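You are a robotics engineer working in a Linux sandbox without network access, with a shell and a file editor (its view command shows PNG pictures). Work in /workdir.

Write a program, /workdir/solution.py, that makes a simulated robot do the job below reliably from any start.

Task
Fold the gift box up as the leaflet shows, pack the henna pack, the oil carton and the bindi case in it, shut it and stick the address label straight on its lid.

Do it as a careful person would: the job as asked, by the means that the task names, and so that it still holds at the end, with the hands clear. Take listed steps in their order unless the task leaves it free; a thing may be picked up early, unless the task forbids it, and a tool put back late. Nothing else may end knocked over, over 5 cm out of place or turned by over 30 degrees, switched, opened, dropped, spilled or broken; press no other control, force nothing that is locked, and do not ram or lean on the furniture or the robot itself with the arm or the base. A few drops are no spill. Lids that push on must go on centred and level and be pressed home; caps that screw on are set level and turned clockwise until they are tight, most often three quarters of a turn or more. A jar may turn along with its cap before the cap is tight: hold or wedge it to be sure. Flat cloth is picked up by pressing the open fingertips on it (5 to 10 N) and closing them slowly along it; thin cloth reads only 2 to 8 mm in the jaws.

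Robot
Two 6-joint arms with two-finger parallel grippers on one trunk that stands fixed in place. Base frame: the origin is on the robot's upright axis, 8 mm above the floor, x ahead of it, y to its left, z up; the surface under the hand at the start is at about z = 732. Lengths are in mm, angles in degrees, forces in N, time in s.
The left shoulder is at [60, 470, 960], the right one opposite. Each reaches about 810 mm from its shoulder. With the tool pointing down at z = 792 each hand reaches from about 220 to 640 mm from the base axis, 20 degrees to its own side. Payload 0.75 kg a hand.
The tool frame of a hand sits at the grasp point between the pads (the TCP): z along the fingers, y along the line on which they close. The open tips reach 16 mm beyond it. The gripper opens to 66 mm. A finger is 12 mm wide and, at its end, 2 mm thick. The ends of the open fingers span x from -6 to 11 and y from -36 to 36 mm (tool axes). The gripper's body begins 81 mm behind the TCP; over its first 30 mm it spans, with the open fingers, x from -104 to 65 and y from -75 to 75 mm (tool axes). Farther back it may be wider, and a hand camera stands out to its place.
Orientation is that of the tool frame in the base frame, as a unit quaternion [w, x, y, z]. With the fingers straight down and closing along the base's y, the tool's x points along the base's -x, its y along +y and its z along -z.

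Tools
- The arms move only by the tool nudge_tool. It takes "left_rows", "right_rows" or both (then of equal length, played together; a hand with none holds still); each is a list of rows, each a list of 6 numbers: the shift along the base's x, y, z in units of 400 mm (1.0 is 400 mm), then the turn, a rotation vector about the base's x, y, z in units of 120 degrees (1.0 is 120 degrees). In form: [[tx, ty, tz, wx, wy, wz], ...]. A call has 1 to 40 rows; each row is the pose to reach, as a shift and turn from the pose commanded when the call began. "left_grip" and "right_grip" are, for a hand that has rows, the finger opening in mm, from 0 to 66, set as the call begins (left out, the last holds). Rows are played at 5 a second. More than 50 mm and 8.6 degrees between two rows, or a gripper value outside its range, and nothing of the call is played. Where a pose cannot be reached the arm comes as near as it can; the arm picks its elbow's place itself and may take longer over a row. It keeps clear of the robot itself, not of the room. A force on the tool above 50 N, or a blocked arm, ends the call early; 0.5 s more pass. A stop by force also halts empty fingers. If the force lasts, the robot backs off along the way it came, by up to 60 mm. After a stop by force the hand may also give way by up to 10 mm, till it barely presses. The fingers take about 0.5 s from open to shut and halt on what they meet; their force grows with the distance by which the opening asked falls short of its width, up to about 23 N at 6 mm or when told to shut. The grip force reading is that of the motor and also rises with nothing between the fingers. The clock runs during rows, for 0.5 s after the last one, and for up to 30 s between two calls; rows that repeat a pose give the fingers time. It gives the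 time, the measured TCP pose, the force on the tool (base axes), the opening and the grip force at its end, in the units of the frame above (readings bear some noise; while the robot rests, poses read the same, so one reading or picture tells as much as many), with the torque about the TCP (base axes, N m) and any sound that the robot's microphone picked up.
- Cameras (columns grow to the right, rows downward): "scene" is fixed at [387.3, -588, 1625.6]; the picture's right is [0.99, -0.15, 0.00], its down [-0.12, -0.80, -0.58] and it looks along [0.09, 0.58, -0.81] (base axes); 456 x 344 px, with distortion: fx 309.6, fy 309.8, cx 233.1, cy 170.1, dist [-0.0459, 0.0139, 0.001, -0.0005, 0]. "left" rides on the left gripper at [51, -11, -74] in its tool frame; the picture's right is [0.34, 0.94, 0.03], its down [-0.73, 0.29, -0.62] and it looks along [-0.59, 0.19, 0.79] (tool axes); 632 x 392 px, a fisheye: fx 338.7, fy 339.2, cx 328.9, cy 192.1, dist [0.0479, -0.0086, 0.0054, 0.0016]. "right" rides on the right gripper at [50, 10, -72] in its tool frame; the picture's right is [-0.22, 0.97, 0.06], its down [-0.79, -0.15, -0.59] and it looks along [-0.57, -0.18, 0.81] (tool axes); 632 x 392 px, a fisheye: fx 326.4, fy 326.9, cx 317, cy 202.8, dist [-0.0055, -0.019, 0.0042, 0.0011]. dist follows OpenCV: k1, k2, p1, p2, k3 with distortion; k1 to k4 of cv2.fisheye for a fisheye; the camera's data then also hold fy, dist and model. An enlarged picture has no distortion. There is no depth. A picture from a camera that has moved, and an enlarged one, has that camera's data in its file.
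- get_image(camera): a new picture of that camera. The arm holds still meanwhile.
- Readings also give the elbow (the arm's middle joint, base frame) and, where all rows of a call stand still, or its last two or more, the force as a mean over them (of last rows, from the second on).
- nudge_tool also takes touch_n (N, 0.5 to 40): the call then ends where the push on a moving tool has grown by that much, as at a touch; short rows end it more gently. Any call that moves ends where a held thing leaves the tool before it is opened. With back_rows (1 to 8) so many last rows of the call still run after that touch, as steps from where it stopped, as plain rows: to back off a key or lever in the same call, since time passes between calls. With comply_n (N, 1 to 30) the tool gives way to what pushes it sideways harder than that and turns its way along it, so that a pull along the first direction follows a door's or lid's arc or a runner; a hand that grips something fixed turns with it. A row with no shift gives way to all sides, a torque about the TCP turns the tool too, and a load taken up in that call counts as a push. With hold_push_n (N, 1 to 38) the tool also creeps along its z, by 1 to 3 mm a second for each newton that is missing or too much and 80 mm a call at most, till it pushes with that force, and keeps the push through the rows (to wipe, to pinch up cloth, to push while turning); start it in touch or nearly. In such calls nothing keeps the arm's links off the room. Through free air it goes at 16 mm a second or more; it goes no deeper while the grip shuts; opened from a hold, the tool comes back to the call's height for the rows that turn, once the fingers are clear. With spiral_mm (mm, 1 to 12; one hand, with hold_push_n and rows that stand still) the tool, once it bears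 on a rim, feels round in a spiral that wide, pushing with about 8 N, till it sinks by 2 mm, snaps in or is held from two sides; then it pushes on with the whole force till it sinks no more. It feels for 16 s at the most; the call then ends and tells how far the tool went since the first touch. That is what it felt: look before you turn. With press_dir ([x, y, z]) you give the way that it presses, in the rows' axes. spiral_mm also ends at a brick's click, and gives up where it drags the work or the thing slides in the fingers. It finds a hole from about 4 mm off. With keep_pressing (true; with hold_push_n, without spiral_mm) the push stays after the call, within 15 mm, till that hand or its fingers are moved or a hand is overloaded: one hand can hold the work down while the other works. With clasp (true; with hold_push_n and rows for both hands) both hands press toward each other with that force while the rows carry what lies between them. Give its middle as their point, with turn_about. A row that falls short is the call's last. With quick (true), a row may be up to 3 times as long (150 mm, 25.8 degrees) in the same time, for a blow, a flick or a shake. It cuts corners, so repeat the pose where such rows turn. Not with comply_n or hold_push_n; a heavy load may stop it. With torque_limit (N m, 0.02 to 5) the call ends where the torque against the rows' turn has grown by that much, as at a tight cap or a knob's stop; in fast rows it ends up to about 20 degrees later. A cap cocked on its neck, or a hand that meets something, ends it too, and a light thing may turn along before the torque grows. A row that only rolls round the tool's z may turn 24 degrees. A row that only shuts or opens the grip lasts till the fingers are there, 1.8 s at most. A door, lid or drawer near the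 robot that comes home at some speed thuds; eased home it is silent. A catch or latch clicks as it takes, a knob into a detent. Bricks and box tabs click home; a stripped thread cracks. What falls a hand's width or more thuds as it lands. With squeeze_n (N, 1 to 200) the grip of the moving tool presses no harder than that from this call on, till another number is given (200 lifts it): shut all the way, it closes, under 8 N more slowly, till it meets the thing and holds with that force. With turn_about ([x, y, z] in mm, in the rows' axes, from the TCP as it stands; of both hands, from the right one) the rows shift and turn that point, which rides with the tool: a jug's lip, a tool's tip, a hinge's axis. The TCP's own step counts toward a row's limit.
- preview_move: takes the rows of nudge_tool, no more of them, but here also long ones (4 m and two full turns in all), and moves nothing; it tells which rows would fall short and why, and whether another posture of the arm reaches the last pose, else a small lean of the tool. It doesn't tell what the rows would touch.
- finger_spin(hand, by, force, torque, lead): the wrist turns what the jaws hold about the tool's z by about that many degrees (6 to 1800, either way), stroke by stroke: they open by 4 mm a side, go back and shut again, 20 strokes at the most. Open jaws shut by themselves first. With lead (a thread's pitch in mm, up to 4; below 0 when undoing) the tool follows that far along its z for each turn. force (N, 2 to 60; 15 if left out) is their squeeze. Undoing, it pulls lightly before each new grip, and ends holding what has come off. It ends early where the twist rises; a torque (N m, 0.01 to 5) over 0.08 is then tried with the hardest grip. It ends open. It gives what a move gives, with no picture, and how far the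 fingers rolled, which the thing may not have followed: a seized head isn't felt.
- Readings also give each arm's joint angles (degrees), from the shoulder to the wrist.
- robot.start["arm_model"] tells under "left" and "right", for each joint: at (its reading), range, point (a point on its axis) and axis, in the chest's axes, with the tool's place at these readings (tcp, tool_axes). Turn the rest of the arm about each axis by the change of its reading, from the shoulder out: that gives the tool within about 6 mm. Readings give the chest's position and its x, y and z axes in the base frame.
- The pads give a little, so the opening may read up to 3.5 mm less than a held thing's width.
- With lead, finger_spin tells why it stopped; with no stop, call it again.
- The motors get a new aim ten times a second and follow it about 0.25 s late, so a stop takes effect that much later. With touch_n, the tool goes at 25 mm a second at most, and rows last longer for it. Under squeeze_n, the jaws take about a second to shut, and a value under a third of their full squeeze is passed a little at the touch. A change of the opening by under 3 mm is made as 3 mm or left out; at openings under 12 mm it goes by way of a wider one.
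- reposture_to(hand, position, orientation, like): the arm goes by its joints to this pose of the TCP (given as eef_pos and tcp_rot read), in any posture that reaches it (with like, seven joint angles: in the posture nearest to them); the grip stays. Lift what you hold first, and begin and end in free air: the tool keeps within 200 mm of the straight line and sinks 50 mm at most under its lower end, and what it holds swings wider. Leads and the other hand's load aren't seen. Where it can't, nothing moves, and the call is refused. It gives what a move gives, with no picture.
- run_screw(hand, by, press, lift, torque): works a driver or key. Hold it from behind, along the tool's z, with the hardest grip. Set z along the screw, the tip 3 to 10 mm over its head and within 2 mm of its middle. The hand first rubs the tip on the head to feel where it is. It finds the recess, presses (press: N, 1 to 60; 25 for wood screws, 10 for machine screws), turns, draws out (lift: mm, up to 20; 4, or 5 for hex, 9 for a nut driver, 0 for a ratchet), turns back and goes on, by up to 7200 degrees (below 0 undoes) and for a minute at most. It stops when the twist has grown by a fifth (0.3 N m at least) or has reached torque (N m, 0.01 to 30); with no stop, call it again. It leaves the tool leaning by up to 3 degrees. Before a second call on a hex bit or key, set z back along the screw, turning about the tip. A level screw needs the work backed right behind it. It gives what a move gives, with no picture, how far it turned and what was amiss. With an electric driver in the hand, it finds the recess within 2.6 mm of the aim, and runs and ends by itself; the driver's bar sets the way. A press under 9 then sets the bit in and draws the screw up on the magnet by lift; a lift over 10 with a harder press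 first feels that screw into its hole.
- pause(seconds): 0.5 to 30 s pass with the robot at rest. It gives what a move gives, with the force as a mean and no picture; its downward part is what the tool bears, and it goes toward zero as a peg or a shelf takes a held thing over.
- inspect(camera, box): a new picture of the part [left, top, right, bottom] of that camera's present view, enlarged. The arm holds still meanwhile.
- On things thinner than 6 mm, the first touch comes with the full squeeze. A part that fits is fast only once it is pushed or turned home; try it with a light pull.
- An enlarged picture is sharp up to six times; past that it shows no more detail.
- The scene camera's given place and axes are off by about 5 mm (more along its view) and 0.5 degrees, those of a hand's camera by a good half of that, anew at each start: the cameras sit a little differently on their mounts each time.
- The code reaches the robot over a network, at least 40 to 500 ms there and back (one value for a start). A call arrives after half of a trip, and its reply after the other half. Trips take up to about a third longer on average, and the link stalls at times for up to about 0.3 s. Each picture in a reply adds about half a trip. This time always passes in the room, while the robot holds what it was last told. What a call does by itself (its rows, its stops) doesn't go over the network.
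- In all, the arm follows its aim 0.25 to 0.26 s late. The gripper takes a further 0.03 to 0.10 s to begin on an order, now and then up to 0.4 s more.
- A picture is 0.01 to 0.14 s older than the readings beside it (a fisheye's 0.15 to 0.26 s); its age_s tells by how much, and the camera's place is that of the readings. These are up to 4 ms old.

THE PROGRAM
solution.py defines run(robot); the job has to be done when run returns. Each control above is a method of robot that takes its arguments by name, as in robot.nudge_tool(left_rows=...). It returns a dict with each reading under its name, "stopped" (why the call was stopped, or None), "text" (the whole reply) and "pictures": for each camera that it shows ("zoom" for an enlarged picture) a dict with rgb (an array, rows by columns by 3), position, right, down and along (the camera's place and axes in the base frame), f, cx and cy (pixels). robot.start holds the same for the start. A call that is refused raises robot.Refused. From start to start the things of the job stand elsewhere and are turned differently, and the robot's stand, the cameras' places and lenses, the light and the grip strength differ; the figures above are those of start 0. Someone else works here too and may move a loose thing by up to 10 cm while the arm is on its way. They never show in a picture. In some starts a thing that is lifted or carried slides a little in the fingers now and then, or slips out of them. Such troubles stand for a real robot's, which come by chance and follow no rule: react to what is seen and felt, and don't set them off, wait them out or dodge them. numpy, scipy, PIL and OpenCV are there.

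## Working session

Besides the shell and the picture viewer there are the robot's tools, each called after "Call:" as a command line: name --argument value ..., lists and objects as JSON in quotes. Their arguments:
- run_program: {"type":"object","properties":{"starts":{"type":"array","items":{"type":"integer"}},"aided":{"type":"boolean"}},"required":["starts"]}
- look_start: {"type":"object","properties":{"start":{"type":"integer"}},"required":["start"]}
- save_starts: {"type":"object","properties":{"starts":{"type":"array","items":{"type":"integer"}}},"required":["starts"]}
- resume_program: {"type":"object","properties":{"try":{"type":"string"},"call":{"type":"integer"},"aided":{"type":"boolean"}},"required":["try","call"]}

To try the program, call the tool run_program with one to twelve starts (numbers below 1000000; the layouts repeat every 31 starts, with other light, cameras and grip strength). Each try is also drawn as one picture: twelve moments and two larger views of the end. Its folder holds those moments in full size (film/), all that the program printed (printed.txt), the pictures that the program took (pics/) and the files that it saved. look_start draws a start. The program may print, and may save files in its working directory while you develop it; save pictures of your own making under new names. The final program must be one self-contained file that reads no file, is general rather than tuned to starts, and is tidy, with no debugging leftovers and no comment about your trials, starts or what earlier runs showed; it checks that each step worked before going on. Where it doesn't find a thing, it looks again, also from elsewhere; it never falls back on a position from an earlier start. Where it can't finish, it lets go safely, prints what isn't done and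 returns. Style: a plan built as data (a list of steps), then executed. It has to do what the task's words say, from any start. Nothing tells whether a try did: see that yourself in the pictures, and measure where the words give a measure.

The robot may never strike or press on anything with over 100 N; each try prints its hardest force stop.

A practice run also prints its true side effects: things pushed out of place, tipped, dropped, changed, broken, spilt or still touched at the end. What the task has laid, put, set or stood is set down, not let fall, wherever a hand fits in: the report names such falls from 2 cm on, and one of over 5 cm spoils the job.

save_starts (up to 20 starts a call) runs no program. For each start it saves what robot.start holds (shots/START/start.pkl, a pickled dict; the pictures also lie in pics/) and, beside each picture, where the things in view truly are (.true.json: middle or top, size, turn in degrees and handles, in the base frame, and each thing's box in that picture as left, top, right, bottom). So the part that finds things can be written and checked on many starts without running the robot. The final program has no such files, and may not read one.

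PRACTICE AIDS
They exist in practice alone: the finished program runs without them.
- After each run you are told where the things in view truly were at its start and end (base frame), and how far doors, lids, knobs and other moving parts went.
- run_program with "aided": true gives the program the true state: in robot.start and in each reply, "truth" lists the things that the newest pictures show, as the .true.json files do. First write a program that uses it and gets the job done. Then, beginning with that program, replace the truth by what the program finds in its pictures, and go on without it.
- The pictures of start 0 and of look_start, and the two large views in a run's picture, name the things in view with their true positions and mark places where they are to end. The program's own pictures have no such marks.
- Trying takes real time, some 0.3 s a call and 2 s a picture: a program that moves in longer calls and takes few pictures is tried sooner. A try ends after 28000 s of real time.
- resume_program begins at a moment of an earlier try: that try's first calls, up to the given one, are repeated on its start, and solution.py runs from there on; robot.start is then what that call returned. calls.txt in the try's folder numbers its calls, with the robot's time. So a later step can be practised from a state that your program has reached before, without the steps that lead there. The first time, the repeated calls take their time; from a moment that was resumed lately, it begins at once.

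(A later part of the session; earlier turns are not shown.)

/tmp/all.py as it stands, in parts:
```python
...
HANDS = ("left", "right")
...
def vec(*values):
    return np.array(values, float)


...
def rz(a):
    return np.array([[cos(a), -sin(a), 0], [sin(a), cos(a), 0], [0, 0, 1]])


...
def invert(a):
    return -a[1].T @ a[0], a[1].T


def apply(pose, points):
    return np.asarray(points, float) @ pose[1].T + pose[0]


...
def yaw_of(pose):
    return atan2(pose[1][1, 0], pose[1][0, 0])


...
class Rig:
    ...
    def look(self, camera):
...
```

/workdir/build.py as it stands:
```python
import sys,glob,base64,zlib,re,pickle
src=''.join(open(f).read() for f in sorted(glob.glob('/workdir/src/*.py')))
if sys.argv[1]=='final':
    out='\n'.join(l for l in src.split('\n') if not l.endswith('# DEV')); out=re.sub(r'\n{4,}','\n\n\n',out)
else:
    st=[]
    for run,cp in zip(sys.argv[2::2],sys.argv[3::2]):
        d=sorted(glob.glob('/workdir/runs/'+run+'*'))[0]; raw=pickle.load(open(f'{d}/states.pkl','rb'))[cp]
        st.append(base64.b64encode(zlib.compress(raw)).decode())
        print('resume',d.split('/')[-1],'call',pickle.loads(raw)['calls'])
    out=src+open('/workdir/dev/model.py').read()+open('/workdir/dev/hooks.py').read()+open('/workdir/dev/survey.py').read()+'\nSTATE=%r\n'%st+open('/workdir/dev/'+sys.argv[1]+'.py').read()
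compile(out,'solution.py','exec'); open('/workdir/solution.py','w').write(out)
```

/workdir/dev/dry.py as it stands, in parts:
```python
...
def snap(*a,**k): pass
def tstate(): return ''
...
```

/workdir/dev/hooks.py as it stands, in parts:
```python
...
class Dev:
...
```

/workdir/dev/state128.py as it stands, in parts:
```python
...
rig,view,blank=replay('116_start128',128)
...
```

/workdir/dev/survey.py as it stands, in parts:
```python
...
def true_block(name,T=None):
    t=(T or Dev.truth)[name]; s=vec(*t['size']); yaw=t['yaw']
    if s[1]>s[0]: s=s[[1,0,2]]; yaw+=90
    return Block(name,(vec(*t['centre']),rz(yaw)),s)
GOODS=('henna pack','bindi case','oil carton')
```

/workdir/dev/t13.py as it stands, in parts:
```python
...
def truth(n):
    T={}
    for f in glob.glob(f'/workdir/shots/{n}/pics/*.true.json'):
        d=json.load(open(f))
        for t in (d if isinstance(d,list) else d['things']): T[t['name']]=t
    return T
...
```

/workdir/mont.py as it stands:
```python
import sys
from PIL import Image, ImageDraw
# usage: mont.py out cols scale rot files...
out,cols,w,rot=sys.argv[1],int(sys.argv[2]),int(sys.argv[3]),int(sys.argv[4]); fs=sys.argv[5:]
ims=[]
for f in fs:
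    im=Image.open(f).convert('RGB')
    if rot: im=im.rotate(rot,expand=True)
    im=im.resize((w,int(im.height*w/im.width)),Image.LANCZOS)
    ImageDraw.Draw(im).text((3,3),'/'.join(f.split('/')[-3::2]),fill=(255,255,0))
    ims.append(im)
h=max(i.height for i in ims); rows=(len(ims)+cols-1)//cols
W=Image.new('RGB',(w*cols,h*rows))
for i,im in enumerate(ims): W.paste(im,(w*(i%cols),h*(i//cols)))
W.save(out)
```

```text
truly, at the start (base frame, mm): gift box middle [318.0, -61.0, 746.0], turned -90.0 degrees; henna pack middle [462.0, 166.0, 761.0], turned 98.0 degrees; gift box inside top [322.0, -61.0, 747.0], turned -90.0 degrees; oil carton middle [521.0, 161.0, 763.0], turned 115.0 degrees; bindi case middle [604.0, 165.0, 761.0], turned 171.0 degrees; address label middle [292.0, -421.0, 819.0], turned -111.0 degrees; gift box left inner wall middle [318.0, 113.0, 746.0], turned to -0.0 degrees (shut 90.0, open 0.0); gift box left wall top middle [318.0, 84.0, 746.0], turned to -0.0 degrees (shut 90.0, open 0.0); gift box right back ear middle [395.0, -168.0, 746.0], turned to 0.0 degrees (shut 90.0, open 0.0); gift box left outer wall middle [318.0, 54.0, 746.0], turned to -0.0 degrees (shut 90.0, open 0.0); gift box right inner wall middle [318.0, -235.0, 746.0], turned to -0.0 degrees (shut 90.0, open 0.0); gift box right wall top middle [318.0, -206.0, 746.0], turned to -0.0 degrees (shut 90.0, open 0.0); gift box right outer wall middle [318.0, -176.0, 746.0], turned to -0.0 degrees (shut 90.0, open 0.0); gift box left back ear middle [395.0, 46.0, 746.0], turned to 0.0 degrees (shut 90.0, open 0.0); gift box right lid wing middle [473.0, -157.0, 746.0], turned to 0.0 degrees (shut 90.0, open 0.0); gift box left front ear middle [241.0, 46.0, 746.0],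 turned to -0.0 degrees (shut 90.0, open 0.0)
truly, at the end (base frame, mm): gift box inside top [373.0, -27.0, 747.0], turned -98.0 degrees; address label middle [366.0, -28.0, 798.0], turned -98.0 degrees; label feeder middle [333.0, -436.0, 782.0], turned -111.0 degrees; gift box right wall top middle [357.0, -111.0, 799.0], turned to 85.6 degrees (shut 90.0, open 0.0); gift box right outer wall middle [356.0, -114.0, 772.0], turned to 89.5 degrees (shut 90.0, open 0.0); gift box right inner wall middle [357.0, -107.0, 774.0], turned to 93.6 degrees (shut 90.0, open 0.0); gift box right lid wing middle [359.0, -103.0, 777.0], turned to 88.8 degrees (shut 90.0, open 0.0); gift box right front ear middle [328.0, -106.0, 771.0], turned to 89.4 degrees (shut 90.0, open 0.0); gift box left wall top middle [381.0, 58.0, 798.0], turned to 94.8 degrees (shut 90.0, open 0.0); gift box left outer wall middle [381.0, 62.0, 772.0], turned to 89.5 degrees (shut 90.0, open 0.0); gift board middle [533.0, 147.0, 748.0], turned 84.0 degrees; gift box left inner wall middle [380.0, 54.0, 772.0], turned to 84.4 degrees (shut 90.0, open 0.0); gift box left lid wing middle [380.0, 50.0, 777.0], turned to 88.8 degrees (shut 90.0, open 0.0); gift box lid middle [369.0, -26.0, 796.0], turned to 91.5 degrees (shut 90.0, open 0.0); gift box back wall middle [419.0, -33.0, 772.0], turned to 91.2 degrees (shut 90.0, open 0.0); gift box front wall middle [317.0, -19.0, 772.0], turned to 89.3 degrees (shut 90.0, open 0.0)
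truly, parts that move: gift box left inner wall turns from 90 (shut) to 0 (open) degrees: -0 at the start, -0 to 112.3 on the way, 84.4 at the end; gift box left wall top turns from 90 (shut) to 0 (open) degrees: -0 at the start, -0.7 to 98.8 on the way, 94.8 at the end; gift box right back ear turns from 90 (shut) to 0 (open) degrees: 0 at the start, -0.9 to 151 on the way, 89.4 at the end; gift box left outer wall turns from 90 (shut) to 0 (open) degrees: -0 at the start, -1.3 to 90.5 on the way, 89.5 at the end; gift box right inner wall turns from 90 (shut) to 0 (open) degrees: -0 at the start, -0.5 to 113.1 on the way, 93.6 at the end; gift box right wall top turns from 90 (shut) to 0 (open) degrees: -0 at the start, -0.7 to 97.5 on the way, 85.6 at the end; gift box right outer wall turns from 90 (shut) to 0 (open) degrees: -0 at the start, -0.1 to 92.3 on the way, 89.5 at the end; gift box left back ear turns from 90 (shut) to 0 (open) degrees: 0 at the start, -5.9 to 152.7 on the way, 89.4 at the end
The box is folded, packed, shut and labelled.

start 141: the program ran to its end; ended at 1542 s after 708 calls; force stops 0; side effects: none; picture: runs/127_start141/film.png
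truly, at the start (base frame, mm): gift box middle [400.0, 96.0, 744.0], turned -63.0 degrees; henna pack middle [365.0, 411.0, 760.0], turned -60.0 degrees; gift box inside top [404.0, 98.0, 746.0], turned -63.0 degrees; oil carton middle [421.0, 443.0, 763.0], turned 103.0 degrees; bindi case middle [473.0, 464.0, 759.0], turned -41.0 degrees; address label middle [522.0, -246.0, 818.0], turned -62.0 degrees; gift board middle [420.0, 437.0, 747.0], turned 115.0 degrees; gift box left inner wall middle [321.0, 251.0, 744.0], turned to -0.0 degrees (shut 90.0, open 0.0); gift box left lid wing middle [494.0, 253.0, 744.0], turned to 0.0 degrees (shut 90.0, open 0.0); gift box left back ear middle [419.0, 227.0, 744.0], turned to 0.0 degrees (shut 90.0, open 0.0); gift box front wall middle [331.0, 61.0, 744.0], turned to 0.0 degrees (shut 90.0, open 0.0); gift box left wall top middle [334.0, 225.0, 744.0], turned to -0.0 degrees (shut 90.0, open 0.0); gift box right front ear middle [381.0, -34.0, 744.0], turned to -0.0 degrees (shut 90.0, open 0.0); gift box left outer wall middle [347.0, 198.0, 744.0], turned to -0.0 degrees (shut 90.0, open 0.0); gift box left front ear middle [283.0, 156.0, 744.0], turned to -0.0 degrees (shut 90.0, open 0.0); gift box right outer wall middle [453.0, -6.0, 744.0], turned to -0.0 degrees (shut 90.0, open 0.0)
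truly, at the end (base frame, mm): address label middle [385.0, -7.0, 797.0], turned -91.0 degrees; gift board middle [420.0, 437.0, 747.0], turned 115.0 degrees; gift box right wall top middle [385.0, -92.0, 797.0], turned to 94.8 degrees (shut 90.0, open 0.0); label feeder middle [561.0, -226.0, 780.0], turned -62.0 degrees; gift box left wall top middle [384.0, 79.0, 797.0], turned to 94.9 degrees (shut 90.0, open 0.0); gift box right outer wall middle [385.0, -95.0, 771.0], turned to 89.5 degrees (shut 90.0, open 0.0); gift box left outer wall middle [384.0, 82.0, 771.0], turned to 89.5 degrees (shut 90.0, open 0.0); gift box right inner wall middle [385.0, -88.0, 771.0], turned to 84.4 degrees (shut 90.0, open 0.0); gift box right lid wing middle [385.0, -84.0, 776.0], turned to 88.8 degrees (shut 90.0, open 0.0); gift box left inner wall middle [384.0, 75.0, 771.0], turned to 84.3 degrees (shut 90.0, open 0.0); gift box lid middle [385.0, -6.0, 795.0], turned to 91.5 degrees (shut 90.0, open 0.0)
truly, parts that move: gift box left inner wall turns from 90 (shut) to 0 (open) degrees: -0 at the start, -0 to 111.7 on the way, 84.3 at the end; gift box left lid wing turns from 90 (shut) to 0 (open) degrees: 0 at the start, 0 to 150.1 on the way, 88.8 at the end; gift box left back ear turns from 90 (shut) to 0 (open) degrees: 0 at the start, -1 to 151.2 on the way, 89.4 at the end; gift box front wall turns from 90 (shut) to 0 (open) degrees: 0 at the start, 0 to 137.7 on the way, 89.3 at the end; gift box left wall top turns from 90 (shut) to 0 (open) degrees: -0 at the start, -0 to 99.3 on the way, 94.9 at the end; gift box right front ear turns from 90 (shut) to 0 (open) degrees: -0 at the start, -6.3 to 162.2 on the way, 89.4 at the end; gift box left outer wall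 turns from 90 (shut) to 0 (open) degrees: -0 at the start, -0 to 90.5 on the way, 89.5 at the end; gift box left front ear turns from 90 (shut) to 0 (open) degrees: -0 at the start, -6.3 to 161.5 on the way, 89.4 at the end
The box is folded, packed, shut and labelled.

start 142: the program ran to its end; ended at 1563 s after 710 calls; force stops 0; side effects: none; picture: runs/127_start142/film.png
truly, at the start (base frame, mm): gift box middle [299.0, 14.0, 740.0], turned -89.0 degrees; henna pack middle [297.0, 433.0, 755.0], turned 36.0 degrees; gift box inside top [303.0, 14.0, 742.0], turned -89.0 degrees; oil carton middle [356.0, 362.0, 758.0], turned 63.0 degrees; bindi case middle [405.0, 316.0, 754.0], turned 154.0 degrees; address label middle [413.0, -299.0, 814.0], turned -68.0 degrees; gift box front wall middle [221.0, 14.0, 740.0], turned to 0.0 degrees (shut 90.0, open 0.0); gift box back wall middle [377.0, 15.0, 740.0], turned to -0.0 degrees (shut 90.0, open 0.0); gift box right outer wall middle [300.0, -101.0, 740.0], turned to -0.0 degrees (shut 90.0, open 0.0); gift box right front ear middle [223.0, -94.0, 740.0], turned to -0.0 degrees (shut 90.0, open 0.0); gift box right back ear middle [376.0, -92.0, 740.0], turned to 0.0 degrees (shut 90.0, open 0.0); gift box right wall top middle [300.0, -131.0, 740.0], turned to -0.0 degrees (shut 90.0, open 0.0); gift box left outer wall middle [297.0, 129.0, 740.0], turned to -0.0 degrees (shut 90.0, open 0.0); gift box left front ear middle [221.0, 121.0, 740.0], turned to -0.0 degrees (shut 90.0, open 0.0); gift box right inner wall middle [300.0, -160.0, 740.0], turned to 0.0 degrees (shut 90.0, open 0.0); gift box left back ear middle [374.0, 122.0, 740.0], turned to 0.0 degrees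 (shut 90.0, open 0.0)
truly, at the end (base frame, mm): address label middle [381.0, -3.0, 793.0], turned -90.0 degrees; gift board middle [346.0, 368.0, 743.0], turned 42.0 degrees; label feeder middle [454.0, -286.0, 776.0], turned -66.0 degrees; gift box right wall top middle [378.0, -86.0, 794.0], turned to 85.6 degrees (shut 90.0, open 0.0); gift box left wall top middle [379.0, 85.0, 793.0], turned to 94.9 degrees (shut 90.0, open 0.0); gift box right outer wall middle [378.0, -89.0, 767.0], turned to 89.5 degrees (shut 90.0, open 0.0); gift box right inner wall middle [378.0, -82.0, 768.0], turned to 93.6 degrees (shut 90.0, open 0.0); gift box right lid wing middle [379.0, -78.0, 772.0], turned to 88.8 degrees (shut 90.0, open 0.0); gift box left outer wall middle [379.0, 88.0, 767.0], turned to 89.5 degrees (shut 90.0, open 0.0); gift box left inner wall middle [379.0, 81.0, 767.0], turned to 84.3 degrees (shut 90.0, open 0.0); gift box lid middle [379.0, 0.0, 791.0], turned to 91.5 degrees (shut 90.0, open 0.0)
truly, parts that move: gift box front wall turns from 90 (shut) to 0 (open) degrees: 0 at the start, 0 to 136.2 on the way, 89.3 at the end; gift box back wall turns from 90 (shut) to 0 (open) degrees: -0 at the start, -0 to 110 on the way, 91.1 at the end; gift box right outer wall turns from 90 (shut) to 0 (open) degrees: -0 at the start, -0.8 to 91.4 on the way, 89.5 at the end; gift box right front ear turns from 90 (shut) to 0 (open) degrees: -0 at the start, -8.1 to 158.9 on the way, 89.4 at the end; gift box right back ear turns from 90 (shut) to 0 (open) degrees: 0 at the start, -5.9 to 151.1 on the way, 89.4 at the end; gift box right wall top turns from 90 (shut) to 0 (open) degrees: -0 at the start, -0.6 to 98.2 on the way, 85.6 at the end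; gift box left outer wall turns from 90 (shut) to 0 (open) degrees: -0 at the start, -0.3 to 90.5 on the way, 89.5 at the end; gift box left front ear turns from 90 (shut) to 0 (open) degrees: -0 at the start, -3.4 to 154.1 on the way, 89.4 at the end
The box is folded, packed, shut and labelled.

start 143: the program ran to its end; ended at 1733 s after 732 calls; force stops 0; side effects: none; picture: runs/127_start143/film.png
truly, at the start (base frame, mm): gift box middle [324.0, -14.0, 744.0], turned -90.0 degrees; henna pack middle [424.0, 311.0, 759.0], turned -28.0 degrees; gift box inside top [328.0, -14.0, 746.0], turned -90.0 degrees; oil carton middle [490.0, 350.0, 761.0], turned 65.0 degrees; bindi case middle [550.0, 411.0, 758.0], turned -161.0 degrees; address label middle [443.0, -379.0, 818.0], turned -67.0 degrees; gift board middle [500.0, 348.0, 747.0], turned 128.0 degrees; gift box front wall middle [246.0, -14.0, 744.0], turned to 0.0 degrees (shut 90.0, open 0.0); gift box right front ear middle [248.0, -122.0, 744.0], turned to -0.0 degrees (shut 90.0, open 0.0); gift box right outer wall middle [325.0, -129.0, 744.0], turned to -0.0 degrees (shut 90.0, open 0.0); gift box right wall top middle [325.0, -159.0, 744.0], turned to -0.0 degrees (shut 90.0, open 0.0); gift box left inner wall middle [323.0, 160.0, 744.0], turned to -0.0 degrees (shut 90.0, open 0.0); gift box back wall middle [402.0, -13.0, 744.0], turned to -0.0 degrees (shut 90.0, open 0.0); gift box left front ear middle [247.0, 93.0, 744.0], turned to -0.0 degrees (shut 90.0, open 0.0); gift box right back ear middle [402.0, -121.0, 744.0], turned to 0.0 degrees (shut 90.0, open 0.0); gift box right inner wall middle [325.0, -188.0, 744.0], turned to 0.0 degrees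 (shut 90.0, open 0.0)
truly, at the end (base frame, mm): address label middle [374.0, -8.0, 797.0], turned -91.0 degrees; label feeder middle [483.0, -362.0, 780.0], turned -67.0 degrees; gift board middle [500.0, 348.0, 747.0], turned 128.0 degrees; gift box right wall top middle [374.0, -93.0, 797.0], turned to 91.6 degrees (shut 90.0, open 0.0); gift box left wall top middle [374.0, 77.0, 797.0], turned to 94.9 degrees (shut 90.0, open 0.0); gift box right outer wall middle [374.0, -97.0, 771.0], turned to 89.5 degrees (shut 90.0, open 0.0); gift box right inner wall middle [374.0, -90.0, 772.0], turned to 87.7 degrees (shut 90.0, open 0.0); gift box right lid wing middle [375.0, -86.0, 776.0], turned to 88.8 degrees (shut 90.0, open 0.0); gift box left outer wall middle [374.0, 80.0, 771.0], turned to 89.5 degrees (shut 90.0, open 0.0); gift box left inner wall middle [374.0, 73.0, 771.0], turned to 84.3 degrees (shut 90.0, open 0.0); gift box lid middle [375.0, -8.0, 795.0], turned to 91.5 degrees (shut 90.0, open 0.0); gift box front wall middle [322.0, -8.0, 771.0], turned to 89.3 degrees (shut 90.0, open 0.0); gift box tuck flap middle [325.0, -8.0, 770.0], turned to 88.0 degrees (shut 90.0, open 0.0)
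truly, parts that move: gift box front wall turns from 90 (shut) to 0 (open) degrees: 0 at the start, 0 to 137 on the way, 89.3 at the end; gift box right front ear turns from 90 (shut) to 0 (open) degrees: -0 at the start, -5 to 161.5 on the way, 89.4 at the end; gift box right outer wall turns from 90 (shut) to 0 (open) degrees: -0 at the start, -0.4 to 91.5 on the way, 89.5 at the end; gift box right wall top turns from 90 (shut) to 0 (open) degrees: -0 at the start, -0 to 98.6 on the way, 91.6 at the end; gift box left inner wall turns from 90 (shut) to 0 (open) degrees: -0 at the start, -0 to 110.6 on the way, 84.3 at the end; gift box back wall turns from 90 (shut) to 0 (open) degrees: -0 at the start, -0 to 109.7 on the way, 91.2 at the end; gift box left front ear turns from 90 (shut) to 0 (open) degrees: -0 at the start, -5 to 162.7 on the way, 89.4 at the end; gift box right back ear turns from 90 (shut) to 0 (open) degrees: 0 at the start, -1 to 149.5 on the way, 89.4 at the end
The box is folded, packed, shut and labelled.

start 144: the program ran to its end; ended at 1464 s after 690 calls; force stops 0; side effects: none; picture: runs/127_start144/film.png
truly, at the start (base frame, mm): gift box middle [283.0, -69.0, 744.0], turned -95.0 degrees; henna pack middle [511.0, 348.0, 759.0], turned -165.0 degrees; gift box inside top [287.0, -70.0, 745.0], turned -95.0 degrees; oil carton middle [526.0, 270.0, 761.0], turned -113.0 degrees; bindi case middle [558.0, 212.0, 759.0], turned 26.0 degrees; address label middle [262.0, -412.0, 817.0], turned -79.0 degrees; gift box back wall middle [361.0, -77.0, 744.0], turned to -0.0 degrees (shut 90.0, open 0.0); gift box right back ear middle [349.0, -183.0, 744.0], turned to 0.0 degrees (shut 90.0, open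 0.0); gift box lid middle [437.0, -83.0, 744.0], turned to -0.0 degrees (shut 90.0, open 0.0); gift box right outer wall middle [272.0, -184.0, 744.0], turned to -0.0 degrees (shut 90.0, open 0.0); gift box left back ear middle [369.0, 30.0, 744.0], turned to 0.0 degrees (shut 90.0, open 0.0); gift box right lid wing middle [429.0, -179.0, 744.0], turned to 0.0 degrees (shut 90.0, open 0.0); gift box front wall middle [205.0, -62.0, 744.0], turned to 0.0 degrees (shut 90.0, open 0.0); gift box left outer wall middle [293.0, 45.0, 744.0], turned to -0.0 degrees (shut 90.0, open 0.0); gift box right wall top middle [270.0, -214.0, 744.0], turned to -0.0 degrees (shut 90.0, open 0.0); gift box left lid wing middle [446.0, 12.0, 744.0], turned to 0.0 degrees (shut 90.0, open 0.0)
truly, at the end (base frame, mm): address label middle [379.0, 1.0, 796.0], turned -92.0 degrees; label feeder middle [337.0, -394.0, 780.0], turned -69.0 degrees; gift board middle [539.0, 264.0, 746.0], turned 5.0 degrees; gift box right wall top middle [373.0, -86.0, 796.0], turned to 94.9 degrees (shut 90.0, open 0.0); gift box left wall top middle [379.0, 84.0, 796.0], turned to 94.8 degrees (shut 90.0, open 0.0); gift box right outer wall middle [373.0, -90.0, 770.0], turned to 89.5 degrees (shut 90.0, open 0.0); gift box left outer wall middle [379.0, 87.0, 770.0], turned to 89.5 degrees (shut 90.0, open 0.0); gift box right inner wall middle [374.0, -82.0, 770.0], turned to 84.3 degrees (shut 90.0, open 0.0); gift box right lid wing middle [374.0, -78.0, 775.0], turned to 88.8 degrees (shut 90.0, open 0.0); gift box left inner wall middle [379.0, 80.0, 770.0], turned to 84.4 degrees (shut 90.0, open 0.0); gift box lid middle [377.0, -1.0, 794.0], turned to 91.5 degrees (shut 90.0, open 0.0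)
truly, parts that move: gift box back wall turns from 90 (shut) to 0 (open) degrees: -0 at the start, -0 to 110.3 on the way, 91.2 at the end; gift box right back ear turns from 90 (shut) to 0 (open) degrees: 0 at the start, -1 to 153.9 on the way, 89.4 at the end; gift box lid turns from 90 (shut) to 0 (open) degrees: -0 at the start, -4.1 to 91.5 on the way, 91.5 at the end; gift box right outer wall turns from 90 (shut) to 0 (open) degrees: -0 at the start, -0 to 91.9 on the way, 89.5 at the end; gift box left back ear turns from 90 (shut) to 0 (open) degrees: 0 at the start, -5.5 to 151.2 on the way, 89.4 at the end; gift box right lid wing turns from 90 (shut) to 0 (open) degrees: 0 at the start, -0.8 to 147.8 on the way, 88.8 at the end; gift box front wall turns from 90 (shut) to 0 (open) degrees: 0 at the start, 0 to 136.6 on the way, 89.3 at the end; gift box left outer wall turns from 90 (shut) to 0 (open) degrees: -0 at the start, -0 to 90.5 on the way, 89.5 at the end
The box is folded, packed, shut and labelled.

start 145: the program ran to its end; ended at 1746 s after 773 calls; force stops 0; side effects: none; picture: runs/127_start145/film.png
truly, at the start (base frame, mm): gift box middle [277.0, -88.0, 736.0], turned -84.0 degrees; henna pack middle [551.0, 151.0, 751.0], turned -156.0 degrees; gift box inside top [281.0, -88.0, 737.0], turned -84.0 degrees; oil carton middle [528.0, 231.0, 754.0], turned 140.0 degrees; bindi case middle [493.0, 317.0, 751.0], turned 6.0 degrees; address label middle [264.0, -469.0, 810.0], turned -81.0 degrees; gift box right back ear middle [365.0, -186.0, 736.0], turned to 0.0 degrees (shut 90.0, open 0.0); gift box right lid wing middle [442.0, -166.0, 736.0], turned to 0.0 degrees (shut 90.0, open 0.0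); gift box right outer wall middle [290.0, -203.0, 736.0], turned to -0.0 degrees (shut 90.0, open 0.0); gift box right wall top middle [294.0, -232.0, 736.0], turned to -0.0 degrees (shut 90.0, open 0.0); gift box right inner wall middle [297.0, -261.0, 736.0], turned to -0.0 degrees (shut 90.0, open 0.0); gift box back wall middle [355.0, -80.0, 736.0], turned to -0.0 degrees (shut 90.0, open 0.0); gift box lid middle [431.0, -71.0, 736.0], turned to -0.0 degrees (shut 90.0, open 0.0); gift box right front ear middle [213.0, -203.0, 736.0], turned to -0.0 degrees (shut 90.0, open 0.0); gift box tuck flap middle [503.0, -63.0, 736.0], turned to -0.0 degrees (shut 90.0, open 0.0); gift box left inner wall middle [258.0, 85.0, 736.0], turned to -0.0 degrees (shut 90.0, open 0.0)
truly, at the end (base frame, mm): address label middle [388.0, 0.0, 788.0], turned -91.0 degrees; label feeder middle [336.0, -456.0, 772.0], turned -71.0 degrees; gift board middle [524.0, 221.0, 739.0], turned -164.0 degrees; gift box right wall top middle [387.0, -84.0, 789.0], turned to 94.2 degrees (shut 90.0, open 0.0); gift box left wall top middle [388.0, 86.0, 789.0], turned to 87.3 degrees (shut 90.0, open 0.0); gift box right outer wall middle [387.0, -88.0, 763.0], turned to 89.5 degrees (shut 90.0, open 0.0); gift box left outer wall middle [388.0, 89.0, 763.0], turned to 89.5 degrees (shut 90.0, open 0.0); gift box right inner wall middle [387.0, -81.0, 763.0], turned to 85.0 degrees (shut 90.0, open 0.0); gift box right lid wing middle [388.0, -77.0, 767.0], turned to 88.8 degrees (shut 90.0, open 0.0); gift box left inner wall middle [388.0, 82.0, 764.0], turned to 91.9 degrees (shut 90.0, open 0.0); gift box lid middle [388.0, 1.0, 787.0], turned to 91.5 degrees (shut 90.0, open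 0.0)
truly, parts that move: gift box right back ear turns from 90 (shut) to 0 (open) degrees: 0 at the start, -1.1 to 152.8 on the way, 89.4 at the end; gift box right lid wing turns from 90 (shut) to 0 (open) degrees: 0 at the start, -0.8 to 145.5 on the way, 88.8 at the end; gift box right outer wall turns from 90 (shut) to 0 (open) degrees: -0 at the start, -0 to 92 on the way, 89.5 at the end; gift box right wall top turns from 90 (shut) to 0 (open) degrees: -0 at the start, -0 to 98.4 on the way, 94.2 at the end; gift box right inner wall turns from 90 (shut) to 0 (open) degrees: -0 at the start, -0 to 111.4 on the way, 85 at the end; gift box back wall turns from 90 (shut) to 0 (open) degrees: -0 at the start, -0 to 110.7 on the way, 91.2 at the end; gift box lid turns from 90 (shut) to 0 (open) degrees: -0 at the start, -2.8 to 91.5 on the way, 91.5 at the end; gift box right front ear turns from 90 (shut) to 0 (open) degrees: -0 at the start, -4 to 153.1 on the way, 89.4 at the end
The box is folded, packed, shut and labelled.
```

```bash
cd /workdir; ls runs/127_start137/pics/*.png | sed 's/.*\///' | tail -32 | tr '\n' ' '; echo; ls runs/127_start138/pics/*.png | sed 's/.*\///' | tail -32 | tr '\n' ' '; python3 mont.py /tmp/a.png 4 390 0 $(ls runs/127_start137/pics/*.png | tail -16);  python3 mont.py /tmp/b.png 3 520 0 $(ls runs/127_start138/pics/*.png | tail -9)
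```

```text
575_left.png 576_right.png 578_left.png 583_left.png 584_right.png 586_left.png 611_left.png 612_right.png 614_left.png 631_left.png 632_right.png 634_left.png 651_left.png 652_right.png 654_left.png 657_right.png 662_left.png 663_right.png 665_left.png 679_left.png 680_right.png 683_right.png 699_left.png 700_right.png 702_left.png 722_left.png 723_right.png 725_left.png 744_left.png 745_right.png 747_left.png 750_right.png 
557_left.png 560_left.png 563_left.png 566_left.png 569_left.png 572_left.png 575_left.png 581_right.png 592_left.png 593_right.png 595_left.png 600_left.png 601_right.png 603_left.png 628_left.png 629_right.png 631_left.png 648_left.png 649_right.png 651_left.png 668_left.png 669_right.png 671_left.png 691_left.png 692_right.png 694_left.png 712_left.png 713_right.png 715_left.png 730_left.png 731_right.png 733_left.png 
```

View /tmp/a.png

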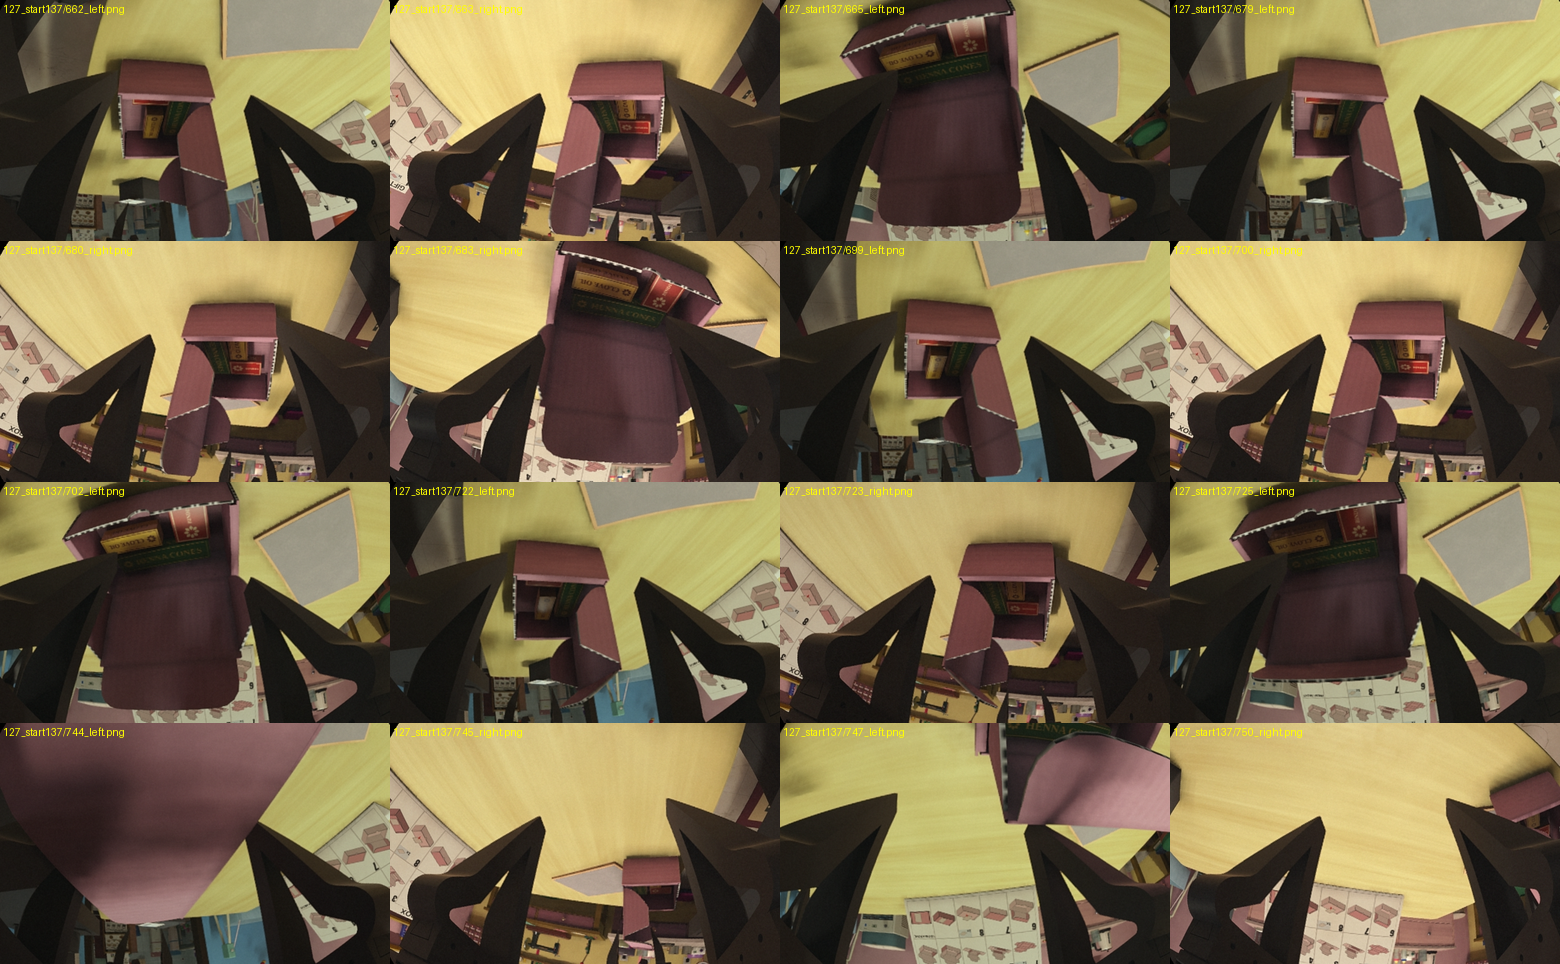

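View /tmp/b.png

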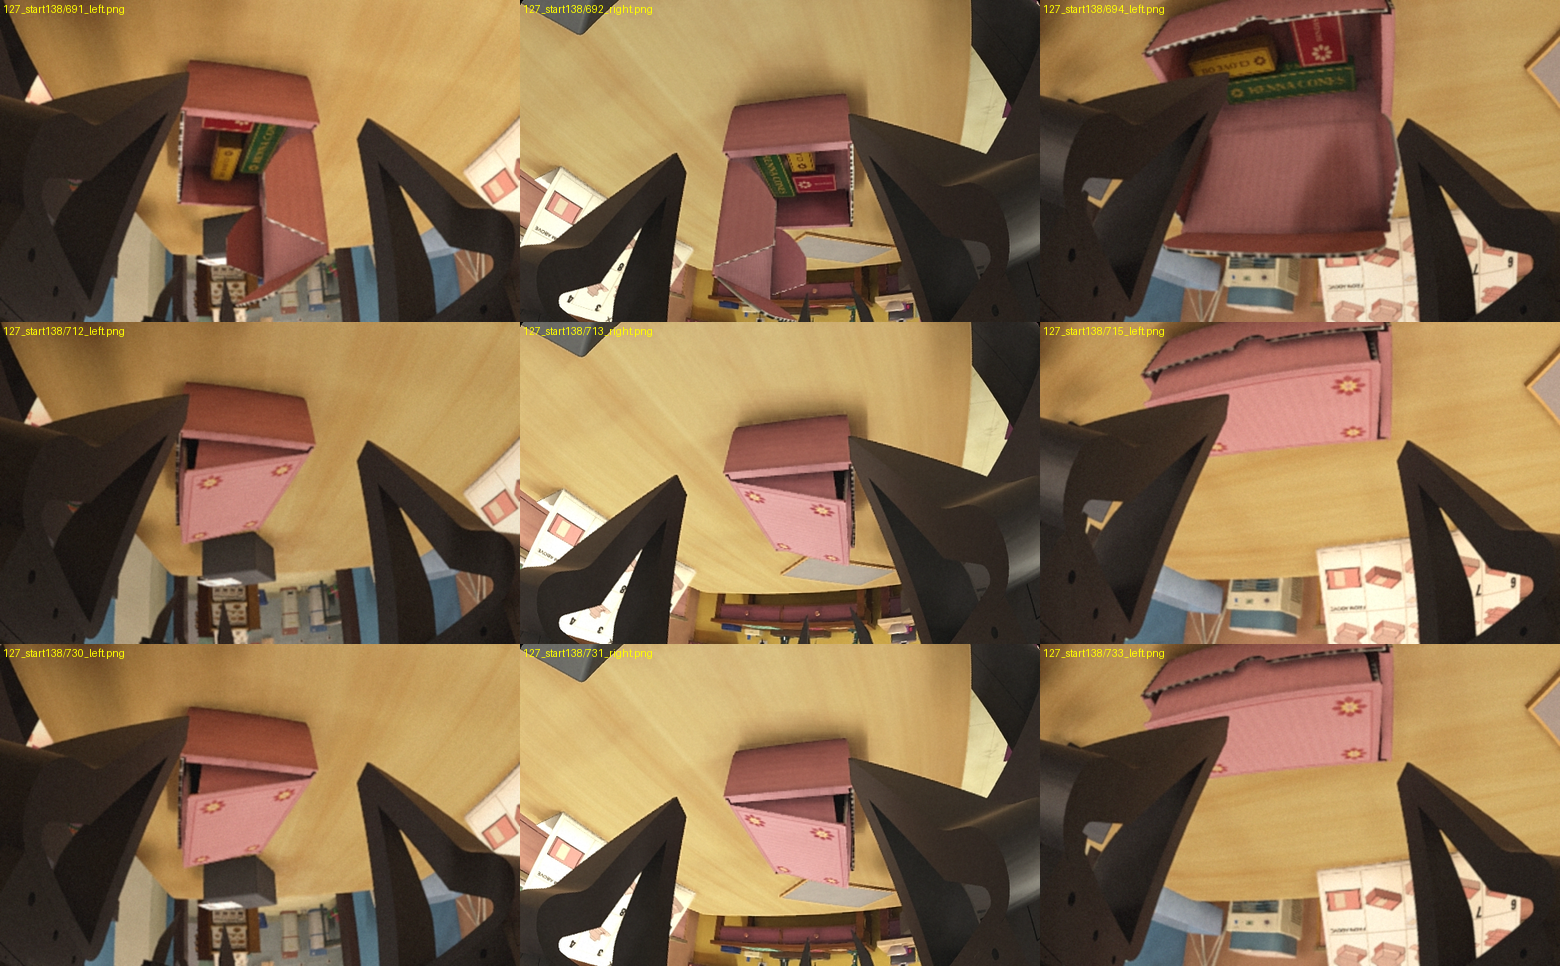

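```bash
cd /workdir && grep -ln "x115\|x128" dev/*.py /tmp/*.py; cat dev/replay.py; tail -45 runs/127_start137/calls.txt | awk '{printf "%s:%s:%s ",$1,$2,substr($4,1,1)}'; echo; tail -62 runs/127_start138/calls.txt | awk '{printf "%s:%s:%s ",$1,$2,substr($4,1,1)}'; grep -n "def pin_wall" -B22 -A16 src/56_fold*
```

```text
dev/state128.py
exec(open('/workdir/dev/lib.py').read())
def replay(run,n):
    class Rb: start=pickle.load(open(f'/workdir/shots/{n}/start.pkl','rb'))
    rig=Rig(Rb)
    def view(f):
        h=f.split('_')[1]; p=json.load(open(f'runs/{run}/pics/{f}.json')); p['rgb']=cv2.imread(f'runs/{run}/pics/{f}.png')[...,::-1].copy()
        t=compose(camera_pose(p),invert(rig.given_mounts[h])); rig.arms[h].q=inverse(h,(t[0]-16*t[1][:,2],t[1]))
        v=View(p,compose(rig.arms[h].tip,rig.mounts[h])); [v.hide(apply(rig.arms[h].tip,x)) for x in finger_shapes(66)]; return v
    F=[f.split('/')[-1][:-4] for f in sorted(glob.glob(f'runs/{run}/pics/*.png'))]; F=[f for f in F if int(f[:3])>0]
    v=view(F[0]); s,_=fit_blank(v,search_blank(v,740)); p=compose(v.pose,s); blank=p[0],rz(yaw_of(p)); shots={h:[] for h in HANDS}
    for f in F[1:21]:
        v=view(f); s,a=fit_blank(v,blank)
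        if a<100: s,a=fit_blank(v,search_blank(v,blank[0][2]))
        if a>=90: shots[f[4:]].append((rig.arms[f[4:]].q,s))
    blank,m=solve_calibration(rig,shots,blank); return rig,view,blank
654:1331.6:n 655:1333.6:n 656:1337.0:n 657:1340.3:n 658:1345.3:n 659:1347.1:n 660:1351.4:n 661:1352.8:n 662:1352.8:g 663:1352.9:g 664:1356.1:n 665:1356.2:g 666:1359.2:n 667:1366.0:n 668:1368.2:n 669:1369.7:n 670:1371.3:n 671:1373.7:n 672:1374.4:n 673:1378.8:n 674:1379.7:n 675:1382.1:n 676:1383.7:n 677:1399.2:p 678:1401.8:n 679:1403.8:n 680:1405.8:n 681:1409.9:n 682:1411.3:n 683:1411.3:g 684:1411.4:g 685:1414.7:n 686:1414.8:g 687:1417.9:n 688:1422.6:n 689:1422.6:g 690:1425.6:n 691:1429.8:n 692:1430.8:n 693:1432.4:n 694:1433.3:n 695:1434.3:n 696:1435.9:n 697:1441.4:n 698:1447.0:n 
618:1556.1:n 619:1568.0:p 620:1571.5:n 621:1573.2:n 622:1575.2:n 623:1579.1:n 624:1582.9:n 625:1588.3:n 626:1590.5:n 627:1595.4:n 628:1597.1:n 629:1597.6:g 630:1598.3:g 631:1602.0:n 632:1602.5:g 633:1606.1:n 634:1613.2:n 635:1615.8:n 636:1617.7:n 637:1619.6:n 638:1622.4:n 639:1624.2:n 640:1628.4:n 641:1629.6:n 642:1632.3:n 643:1634.3:n 644:1650.3:p 645:1653.3:n 646:1655.8:n 647:1658.1:n 648:1662.7:n 649:1664.5:n 650:1665.0:g 651:1665.6:g 652:1669.4:n 653:1669.9:g 654:1673.6:n 655:1681.4:n 656:1683.9:n 657:1685.7:n 658:1688.1:n 659:1689.7:n 660:1691.6:n 661:1707.6:p 662:1710.5:n 663:1713.0:n 664:1715.4:n 665:1720.0:n 666:1721.8:n 667:1722.2:g 668:1722.9:g 669:1726.6:n 670:1727.1:g 671:1730.7:n 672:1734.8:n 673:1736.2:n 674:1738.1:n 675:1739.4:n 676:1740.8:n 677:1742.8:n 678:1748.1:n 679:1754.2:n 198-    def take_wall(self, hand, height, lean=38):
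199-        """Pinch the hand's side wall if that is finished, or else the front wall."""
200-        if hand in self.clicked:
201-            self.stand_by(hand, -160)
202-            points, r = [(-3, 85, z) for z in (72, height)], attitude(14, 0, -180)
203-        else:
204-            hinge, angle = Hinge((-51.6, 42, CARD / 2), (-1, 0, 0)), self.angles["front"]
205-            points, r = [hinge.behind(angle, z, 0) for z in (72, height)], ry(angle - 90) @ attitude(0, lean, -90)
206-        self.move(hand, [at(points[0], r)], 120, grip=26)
207-        self.move(hand, [at(points[1], r)], 80)
208-        self.rig.grip(hand, 0)
209-        return at(points[1], r)
210-
211-    def tip_up(self, hand, hold, angles, speed):
212-        """Turn the floor about its back edge by the wall that the hand holds."""
213-        pivot = vec(51.6, 0, 0)
214-        self.move(hand, [at(*compose((pivot - ry(a) @ pivot, ry(a)), hold[:2])) for a in angles], speed)
215-
216-    def press_down(self, hand, hold):
217-        position, r, _ = hold
218-        self.move(hand, [hold] + [at(position - 3 * UP, r, push=down * UP) for down in (0, -21)], 30)
219-
220:    def pin_wall(self, hands, force=21):
221-        """Press on a finished side wall's top, clear of the lid's way."""
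222-        r, edge = attitude(0, 37, 0), (2, 2, 0)
223-        self.move(hands, [at((0, 86, z), r, edge) for z in (95, 64)], 150, grip=0, dwell=1)
224-        self.move(hands, [at((0, 86, 56), r, edge, down * UP) for down in (0, -force)], 30)
225-
226-    def free_wall(self, hand):
227-        self.rig.move({hand: [(*self.arms[hand].tip, max(-5, self.arms[hand].push[2]) * UP)]})
228-        self.rig.grip(hand, 38)
229-        self.rise(hand, 75)
230-
231-    def stand_side(self, hand):
232-        """Push a raised, straight side strip upright with the back of the inner finger, and open the fingers."""
233-        if self.hooked(hand):
234-            return
235-        r, outer = attitude(14, 12, -180), Hinge((-3, 88.3, CARD / 2), (0, 1, 0))
236-        self.move(hand, [at((-3, 192, 125), r), at(outer.behind(30, 122), r)], 150, grip=0)
```

```bash
cd /workdir && cat dev/state128.py; cat > dev/e70.py <<'EOF'
def experiment(job):
    print(tstate())
    s=job.rig.robot.start
    for h in HANDS: print(h,s[h+'_eef_pos'],s[h+'_width'],s[h+'_contact_force'])
    for c in ('left','right'): job.rig.look(c)
    b=Dev.truth.get('gift box'); job.box=(vec(*b['centre']),rz(b['yaw']+90)) if b else (vec(380,0,745),np.eye(3))
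    snap('a'); print(tstate())
    for g in GOODS:
        if g in Dev.truth: t=true_block(g); print(g,apply(invert(job.box),t.pose[0]),yaw_of(t.pose)-yaw_of(job.box),t.size)
EOF
python3 build.py e70
```

```text
exec(open('/workdir/dev/replay.py').read())
import os
rig,view,blank=replay('116_start128',128)
st=pickle.loads(pickle.load(open('runs/118_start128/states.pkl','rb'))['s26'])
print('blank',blank[0],'118:',st['job']['first_place'][0])
for h in HANDS:
    a=rig.arms[h]; b=copy.copy(a); b.__dict__.update(st['arms'][h])
    for p in((0,86,56),(30,35,147),(-35,35,67)):
        tip=compose(st['job']['box'],(MIRROR[h]@vec(*p),MIRROR[h]@attitude(0,37 if p[0]==0 else 14,0 if p[0]==0 else -90)@MIRROR[h])); q=b.joints_for(tip); print(h,apply(invert(blank),a.tip_at(q)[0])-apply(invert(st['job']['first_place']),tip[0]))
    for k in('offset','flex','shift'): st['arms'][h][k]=getattr(a,k)
st['rig']['mounts']=rig.mounts
T=compose(blank,invert(st['job']['first_place'])); st['job']['G']=compose(T,st['job']['G']); st['job']['first_place']=blank
box,A=compose(T,st['job']['box']),st['job']['angles']
for names,exp in((('672_left','673_right','675_right'),{'flap':60}),(('692_left','693_right','696_right'),{'lid':50,'flap':70}),(('721_left','722_right','724_right'),{'lid':50,'flap':70})):
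    vs=[view(n) for n in names]
    R={n:(0,92 if n=='lid' else 110) if n in exp else (a-10,a+10) for n,a in A.items() if n in exp or n in('front','back','lid','left wing','right wing')}
    A=dict(A,**exp); box,A=track_box(vs,search_box(vs,box,A),A,R); print(box[0],yaw_of(box),{n:round(A[n]) for n in R})
    if 'lid' not in exp: st['job']['box'],st['job']['angles']=box,dict(A)
st['calls']=617
os.makedirs('runs/x128',exist_ok=True); pickle.dump({'s26':pickle.dumps(st)},open('runs/x128/states.pkl','wb'))
```

Call:
save_starts --starts '[137,138]'

```text
shots/137: start.pkl, pics/000_scene.true.json, pics/000_right.true.json, pics/000_left.true.json
shots/138: start.pkl, pics/000_scene.true.json, pics/000_right.true.json, pics/000_left.true.json
```

Call:
resume_program --try "127_start138" --call 632 --aided true

```text
start 138: the program crashed; ended at 1603 s after 0 calls; force stops 0; side effects: none; picture: runs/129_start138/film.png
truly, at the start (base frame, mm): gift box middle [341.0, -29.0, 750.0], turned -71.0 degrees; henna pack middle [282.0, 467.0, 766.0], turned 71.0 degrees; gift box inside top [345.0, -28.0, 752.0], turned -71.0 degrees; oil carton middle [354.0, 431.0, 768.0], turned -33.0 degrees; bindi case middle [417.0, 366.0, 764.0], turned -45.0 degrees; address label middle [436.0, -293.0, 824.0], turned -54.0 degrees; gift box back wall middle [415.0, -4.0, 750.0], turned to -0.0 degrees (shut 90.0, open 0.0); gift box left outer wall middle [304.0, 80.0, 750.0], turned to -0.0 degrees (shut 90.0, open 0.0); gift box left back ear middle [379.0, 97.0, 750.0], turned to 0.0 degrees (shut 90.0, open 0.0); gift box front wall middle [267.0, -54.0, 750.0], turned to 0.0 degrees (shut 90.0, open 0.0); gift box left wall top middle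 [294.0, 108.0, 750.0], turned to -0.0 degrees (shut 90.0, open 0.0); gift box left front ear middle [234.0, 48.0, 750.0], turned to -0.0 degrees (shut 90.0, open 0.0); gift box lid middle [487.0, 21.0, 750.0], turned to -0.0 degrees (shut 90.0, open 0.0); gift box right outer wall middle [378.0, -138.0, 750.0], turned to -0.0 degrees (shut 90.0, open 0.0); gift box right back ear middle [448.0, -106.0, 750.0], turned to 0.0 degrees (shut 90.0, open 0.0); gift box left inner wall middle [285.0, 135.0, 750.0], turned to -0.0 degrees (shut 90.0, open 0.0)
truly, at the end (base frame, mm): gift box middle [392.0, 42.0, 750.0], turned -88.0 degrees; henna pack middle [427.0, 44.0, 760.0], turned 92.0 degrees; gift box inside top [396.0, 43.0, 752.0], turned -88.0 degrees; oil carton middle [393.0, 2.0, 763.0], turned -88.0 degrees; bindi case middle [382.0, 79.0, 759.0], turned -178.0 degrees; address label middle [436.0, -293.0, 824.0], turned -54.0 degrees; gift box tuck flap middle [421.0, 43.0, 916.0], turned to 54.8 degrees (shut 90.0, open 0.0); gift box left lid wing middle [421.0, 122.0, 853.0], turned to 84.4 degrees (shut 90.0, open 0.0); gift box right lid wing middle [426.0, -34.0, 853.0], turned to 87.6 degrees (shut 90.0, open 0.0); gift box right wall top middle [395.0, -43.0, 804.0], turned to 83.0 degrees (shut 90.0, open 0.0); gift box left wall top middle [390.0, 128.0, 803.0], turned to 94.5 degrees (shut 90.0, open 0.0); gift box lid middle [442.0, 44.0, 853.0], turned to 1.6 degrees (shut 90.0, open 0.0); gift box front wall middle [341.0, 41.0, 777.0], turned to 89.5 degrees (shut 90.0, open 0.0); gift box left front ear middle [360.0, 127.0, 776.0], turned to 89.4 degrees (shut 90.0, open 0.0); gift box right outer wall middle [395.0, -46.0, 777.0],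 turned to 89.5 degrees (shut 90.0, open 0.0); gift box right inner wall middle [395.0, -39.0, 779.0], turned to 96.1 degrees (shut 90.0, open 0.0)
truly, parts that move: gift box back wall turns from 90 (shut) to 0 (open) degrees: -0 at the start, -0 to 110.2 on the way, 90.2 at the end; gift box left outer wall turns from 90 (shut) to 0 (open) degrees: -0 at the start, -0 to 90.5 on the way, 89.5 at the end; gift box left back ear turns from 90 (shut) to 0 (open) degrees: 0 at the start, -0.9 to 153.9 on the way, 89.4 at the end; gift box front wall turns from 90 (shut) to 0 (open) degrees: 0 at the start, 0 to 136.5 on the way, 89.5 at the end; gift box left wall top turns from 90 (shut) to 0 (open) degrees: -0 at the start, -0 to 99.1 on the way, 94.5 at the end; gift box left front ear turns from 90 (shut) to 0 (open) degrees: -0 at the start, -3.9 to 155.2 on the way, 89.4 at the end; gift box lid turns from 90 (shut) to 0 (open) degrees: -0 at the start, -3.9 to 14 on the way, 1.6 at the end; gift box right outer wall turns from 90 (shut) to 0 (open) degrees: -0 at the start, -0.1 to 91.3 on the way, 89.5 at the end
Traceback (most recent call last):
  File "solution.py", line 2098, in run
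    rig=Rig(spy); job=Job(rig); Dev.scene=dict(robot.start['pictures']['scene'],rgb=np.zeros((1,1,3)))
  File "solution.py", line 319, in __init__
    self.mounts = {hand: compose(invert(self.arms[hand].tip), camera_pose(robot.start["pictures"][hand]))
                                                                          ~~~~~~~~~~~~~~~~~~~~~~~^^^^^^
KeyError: 'right'
```

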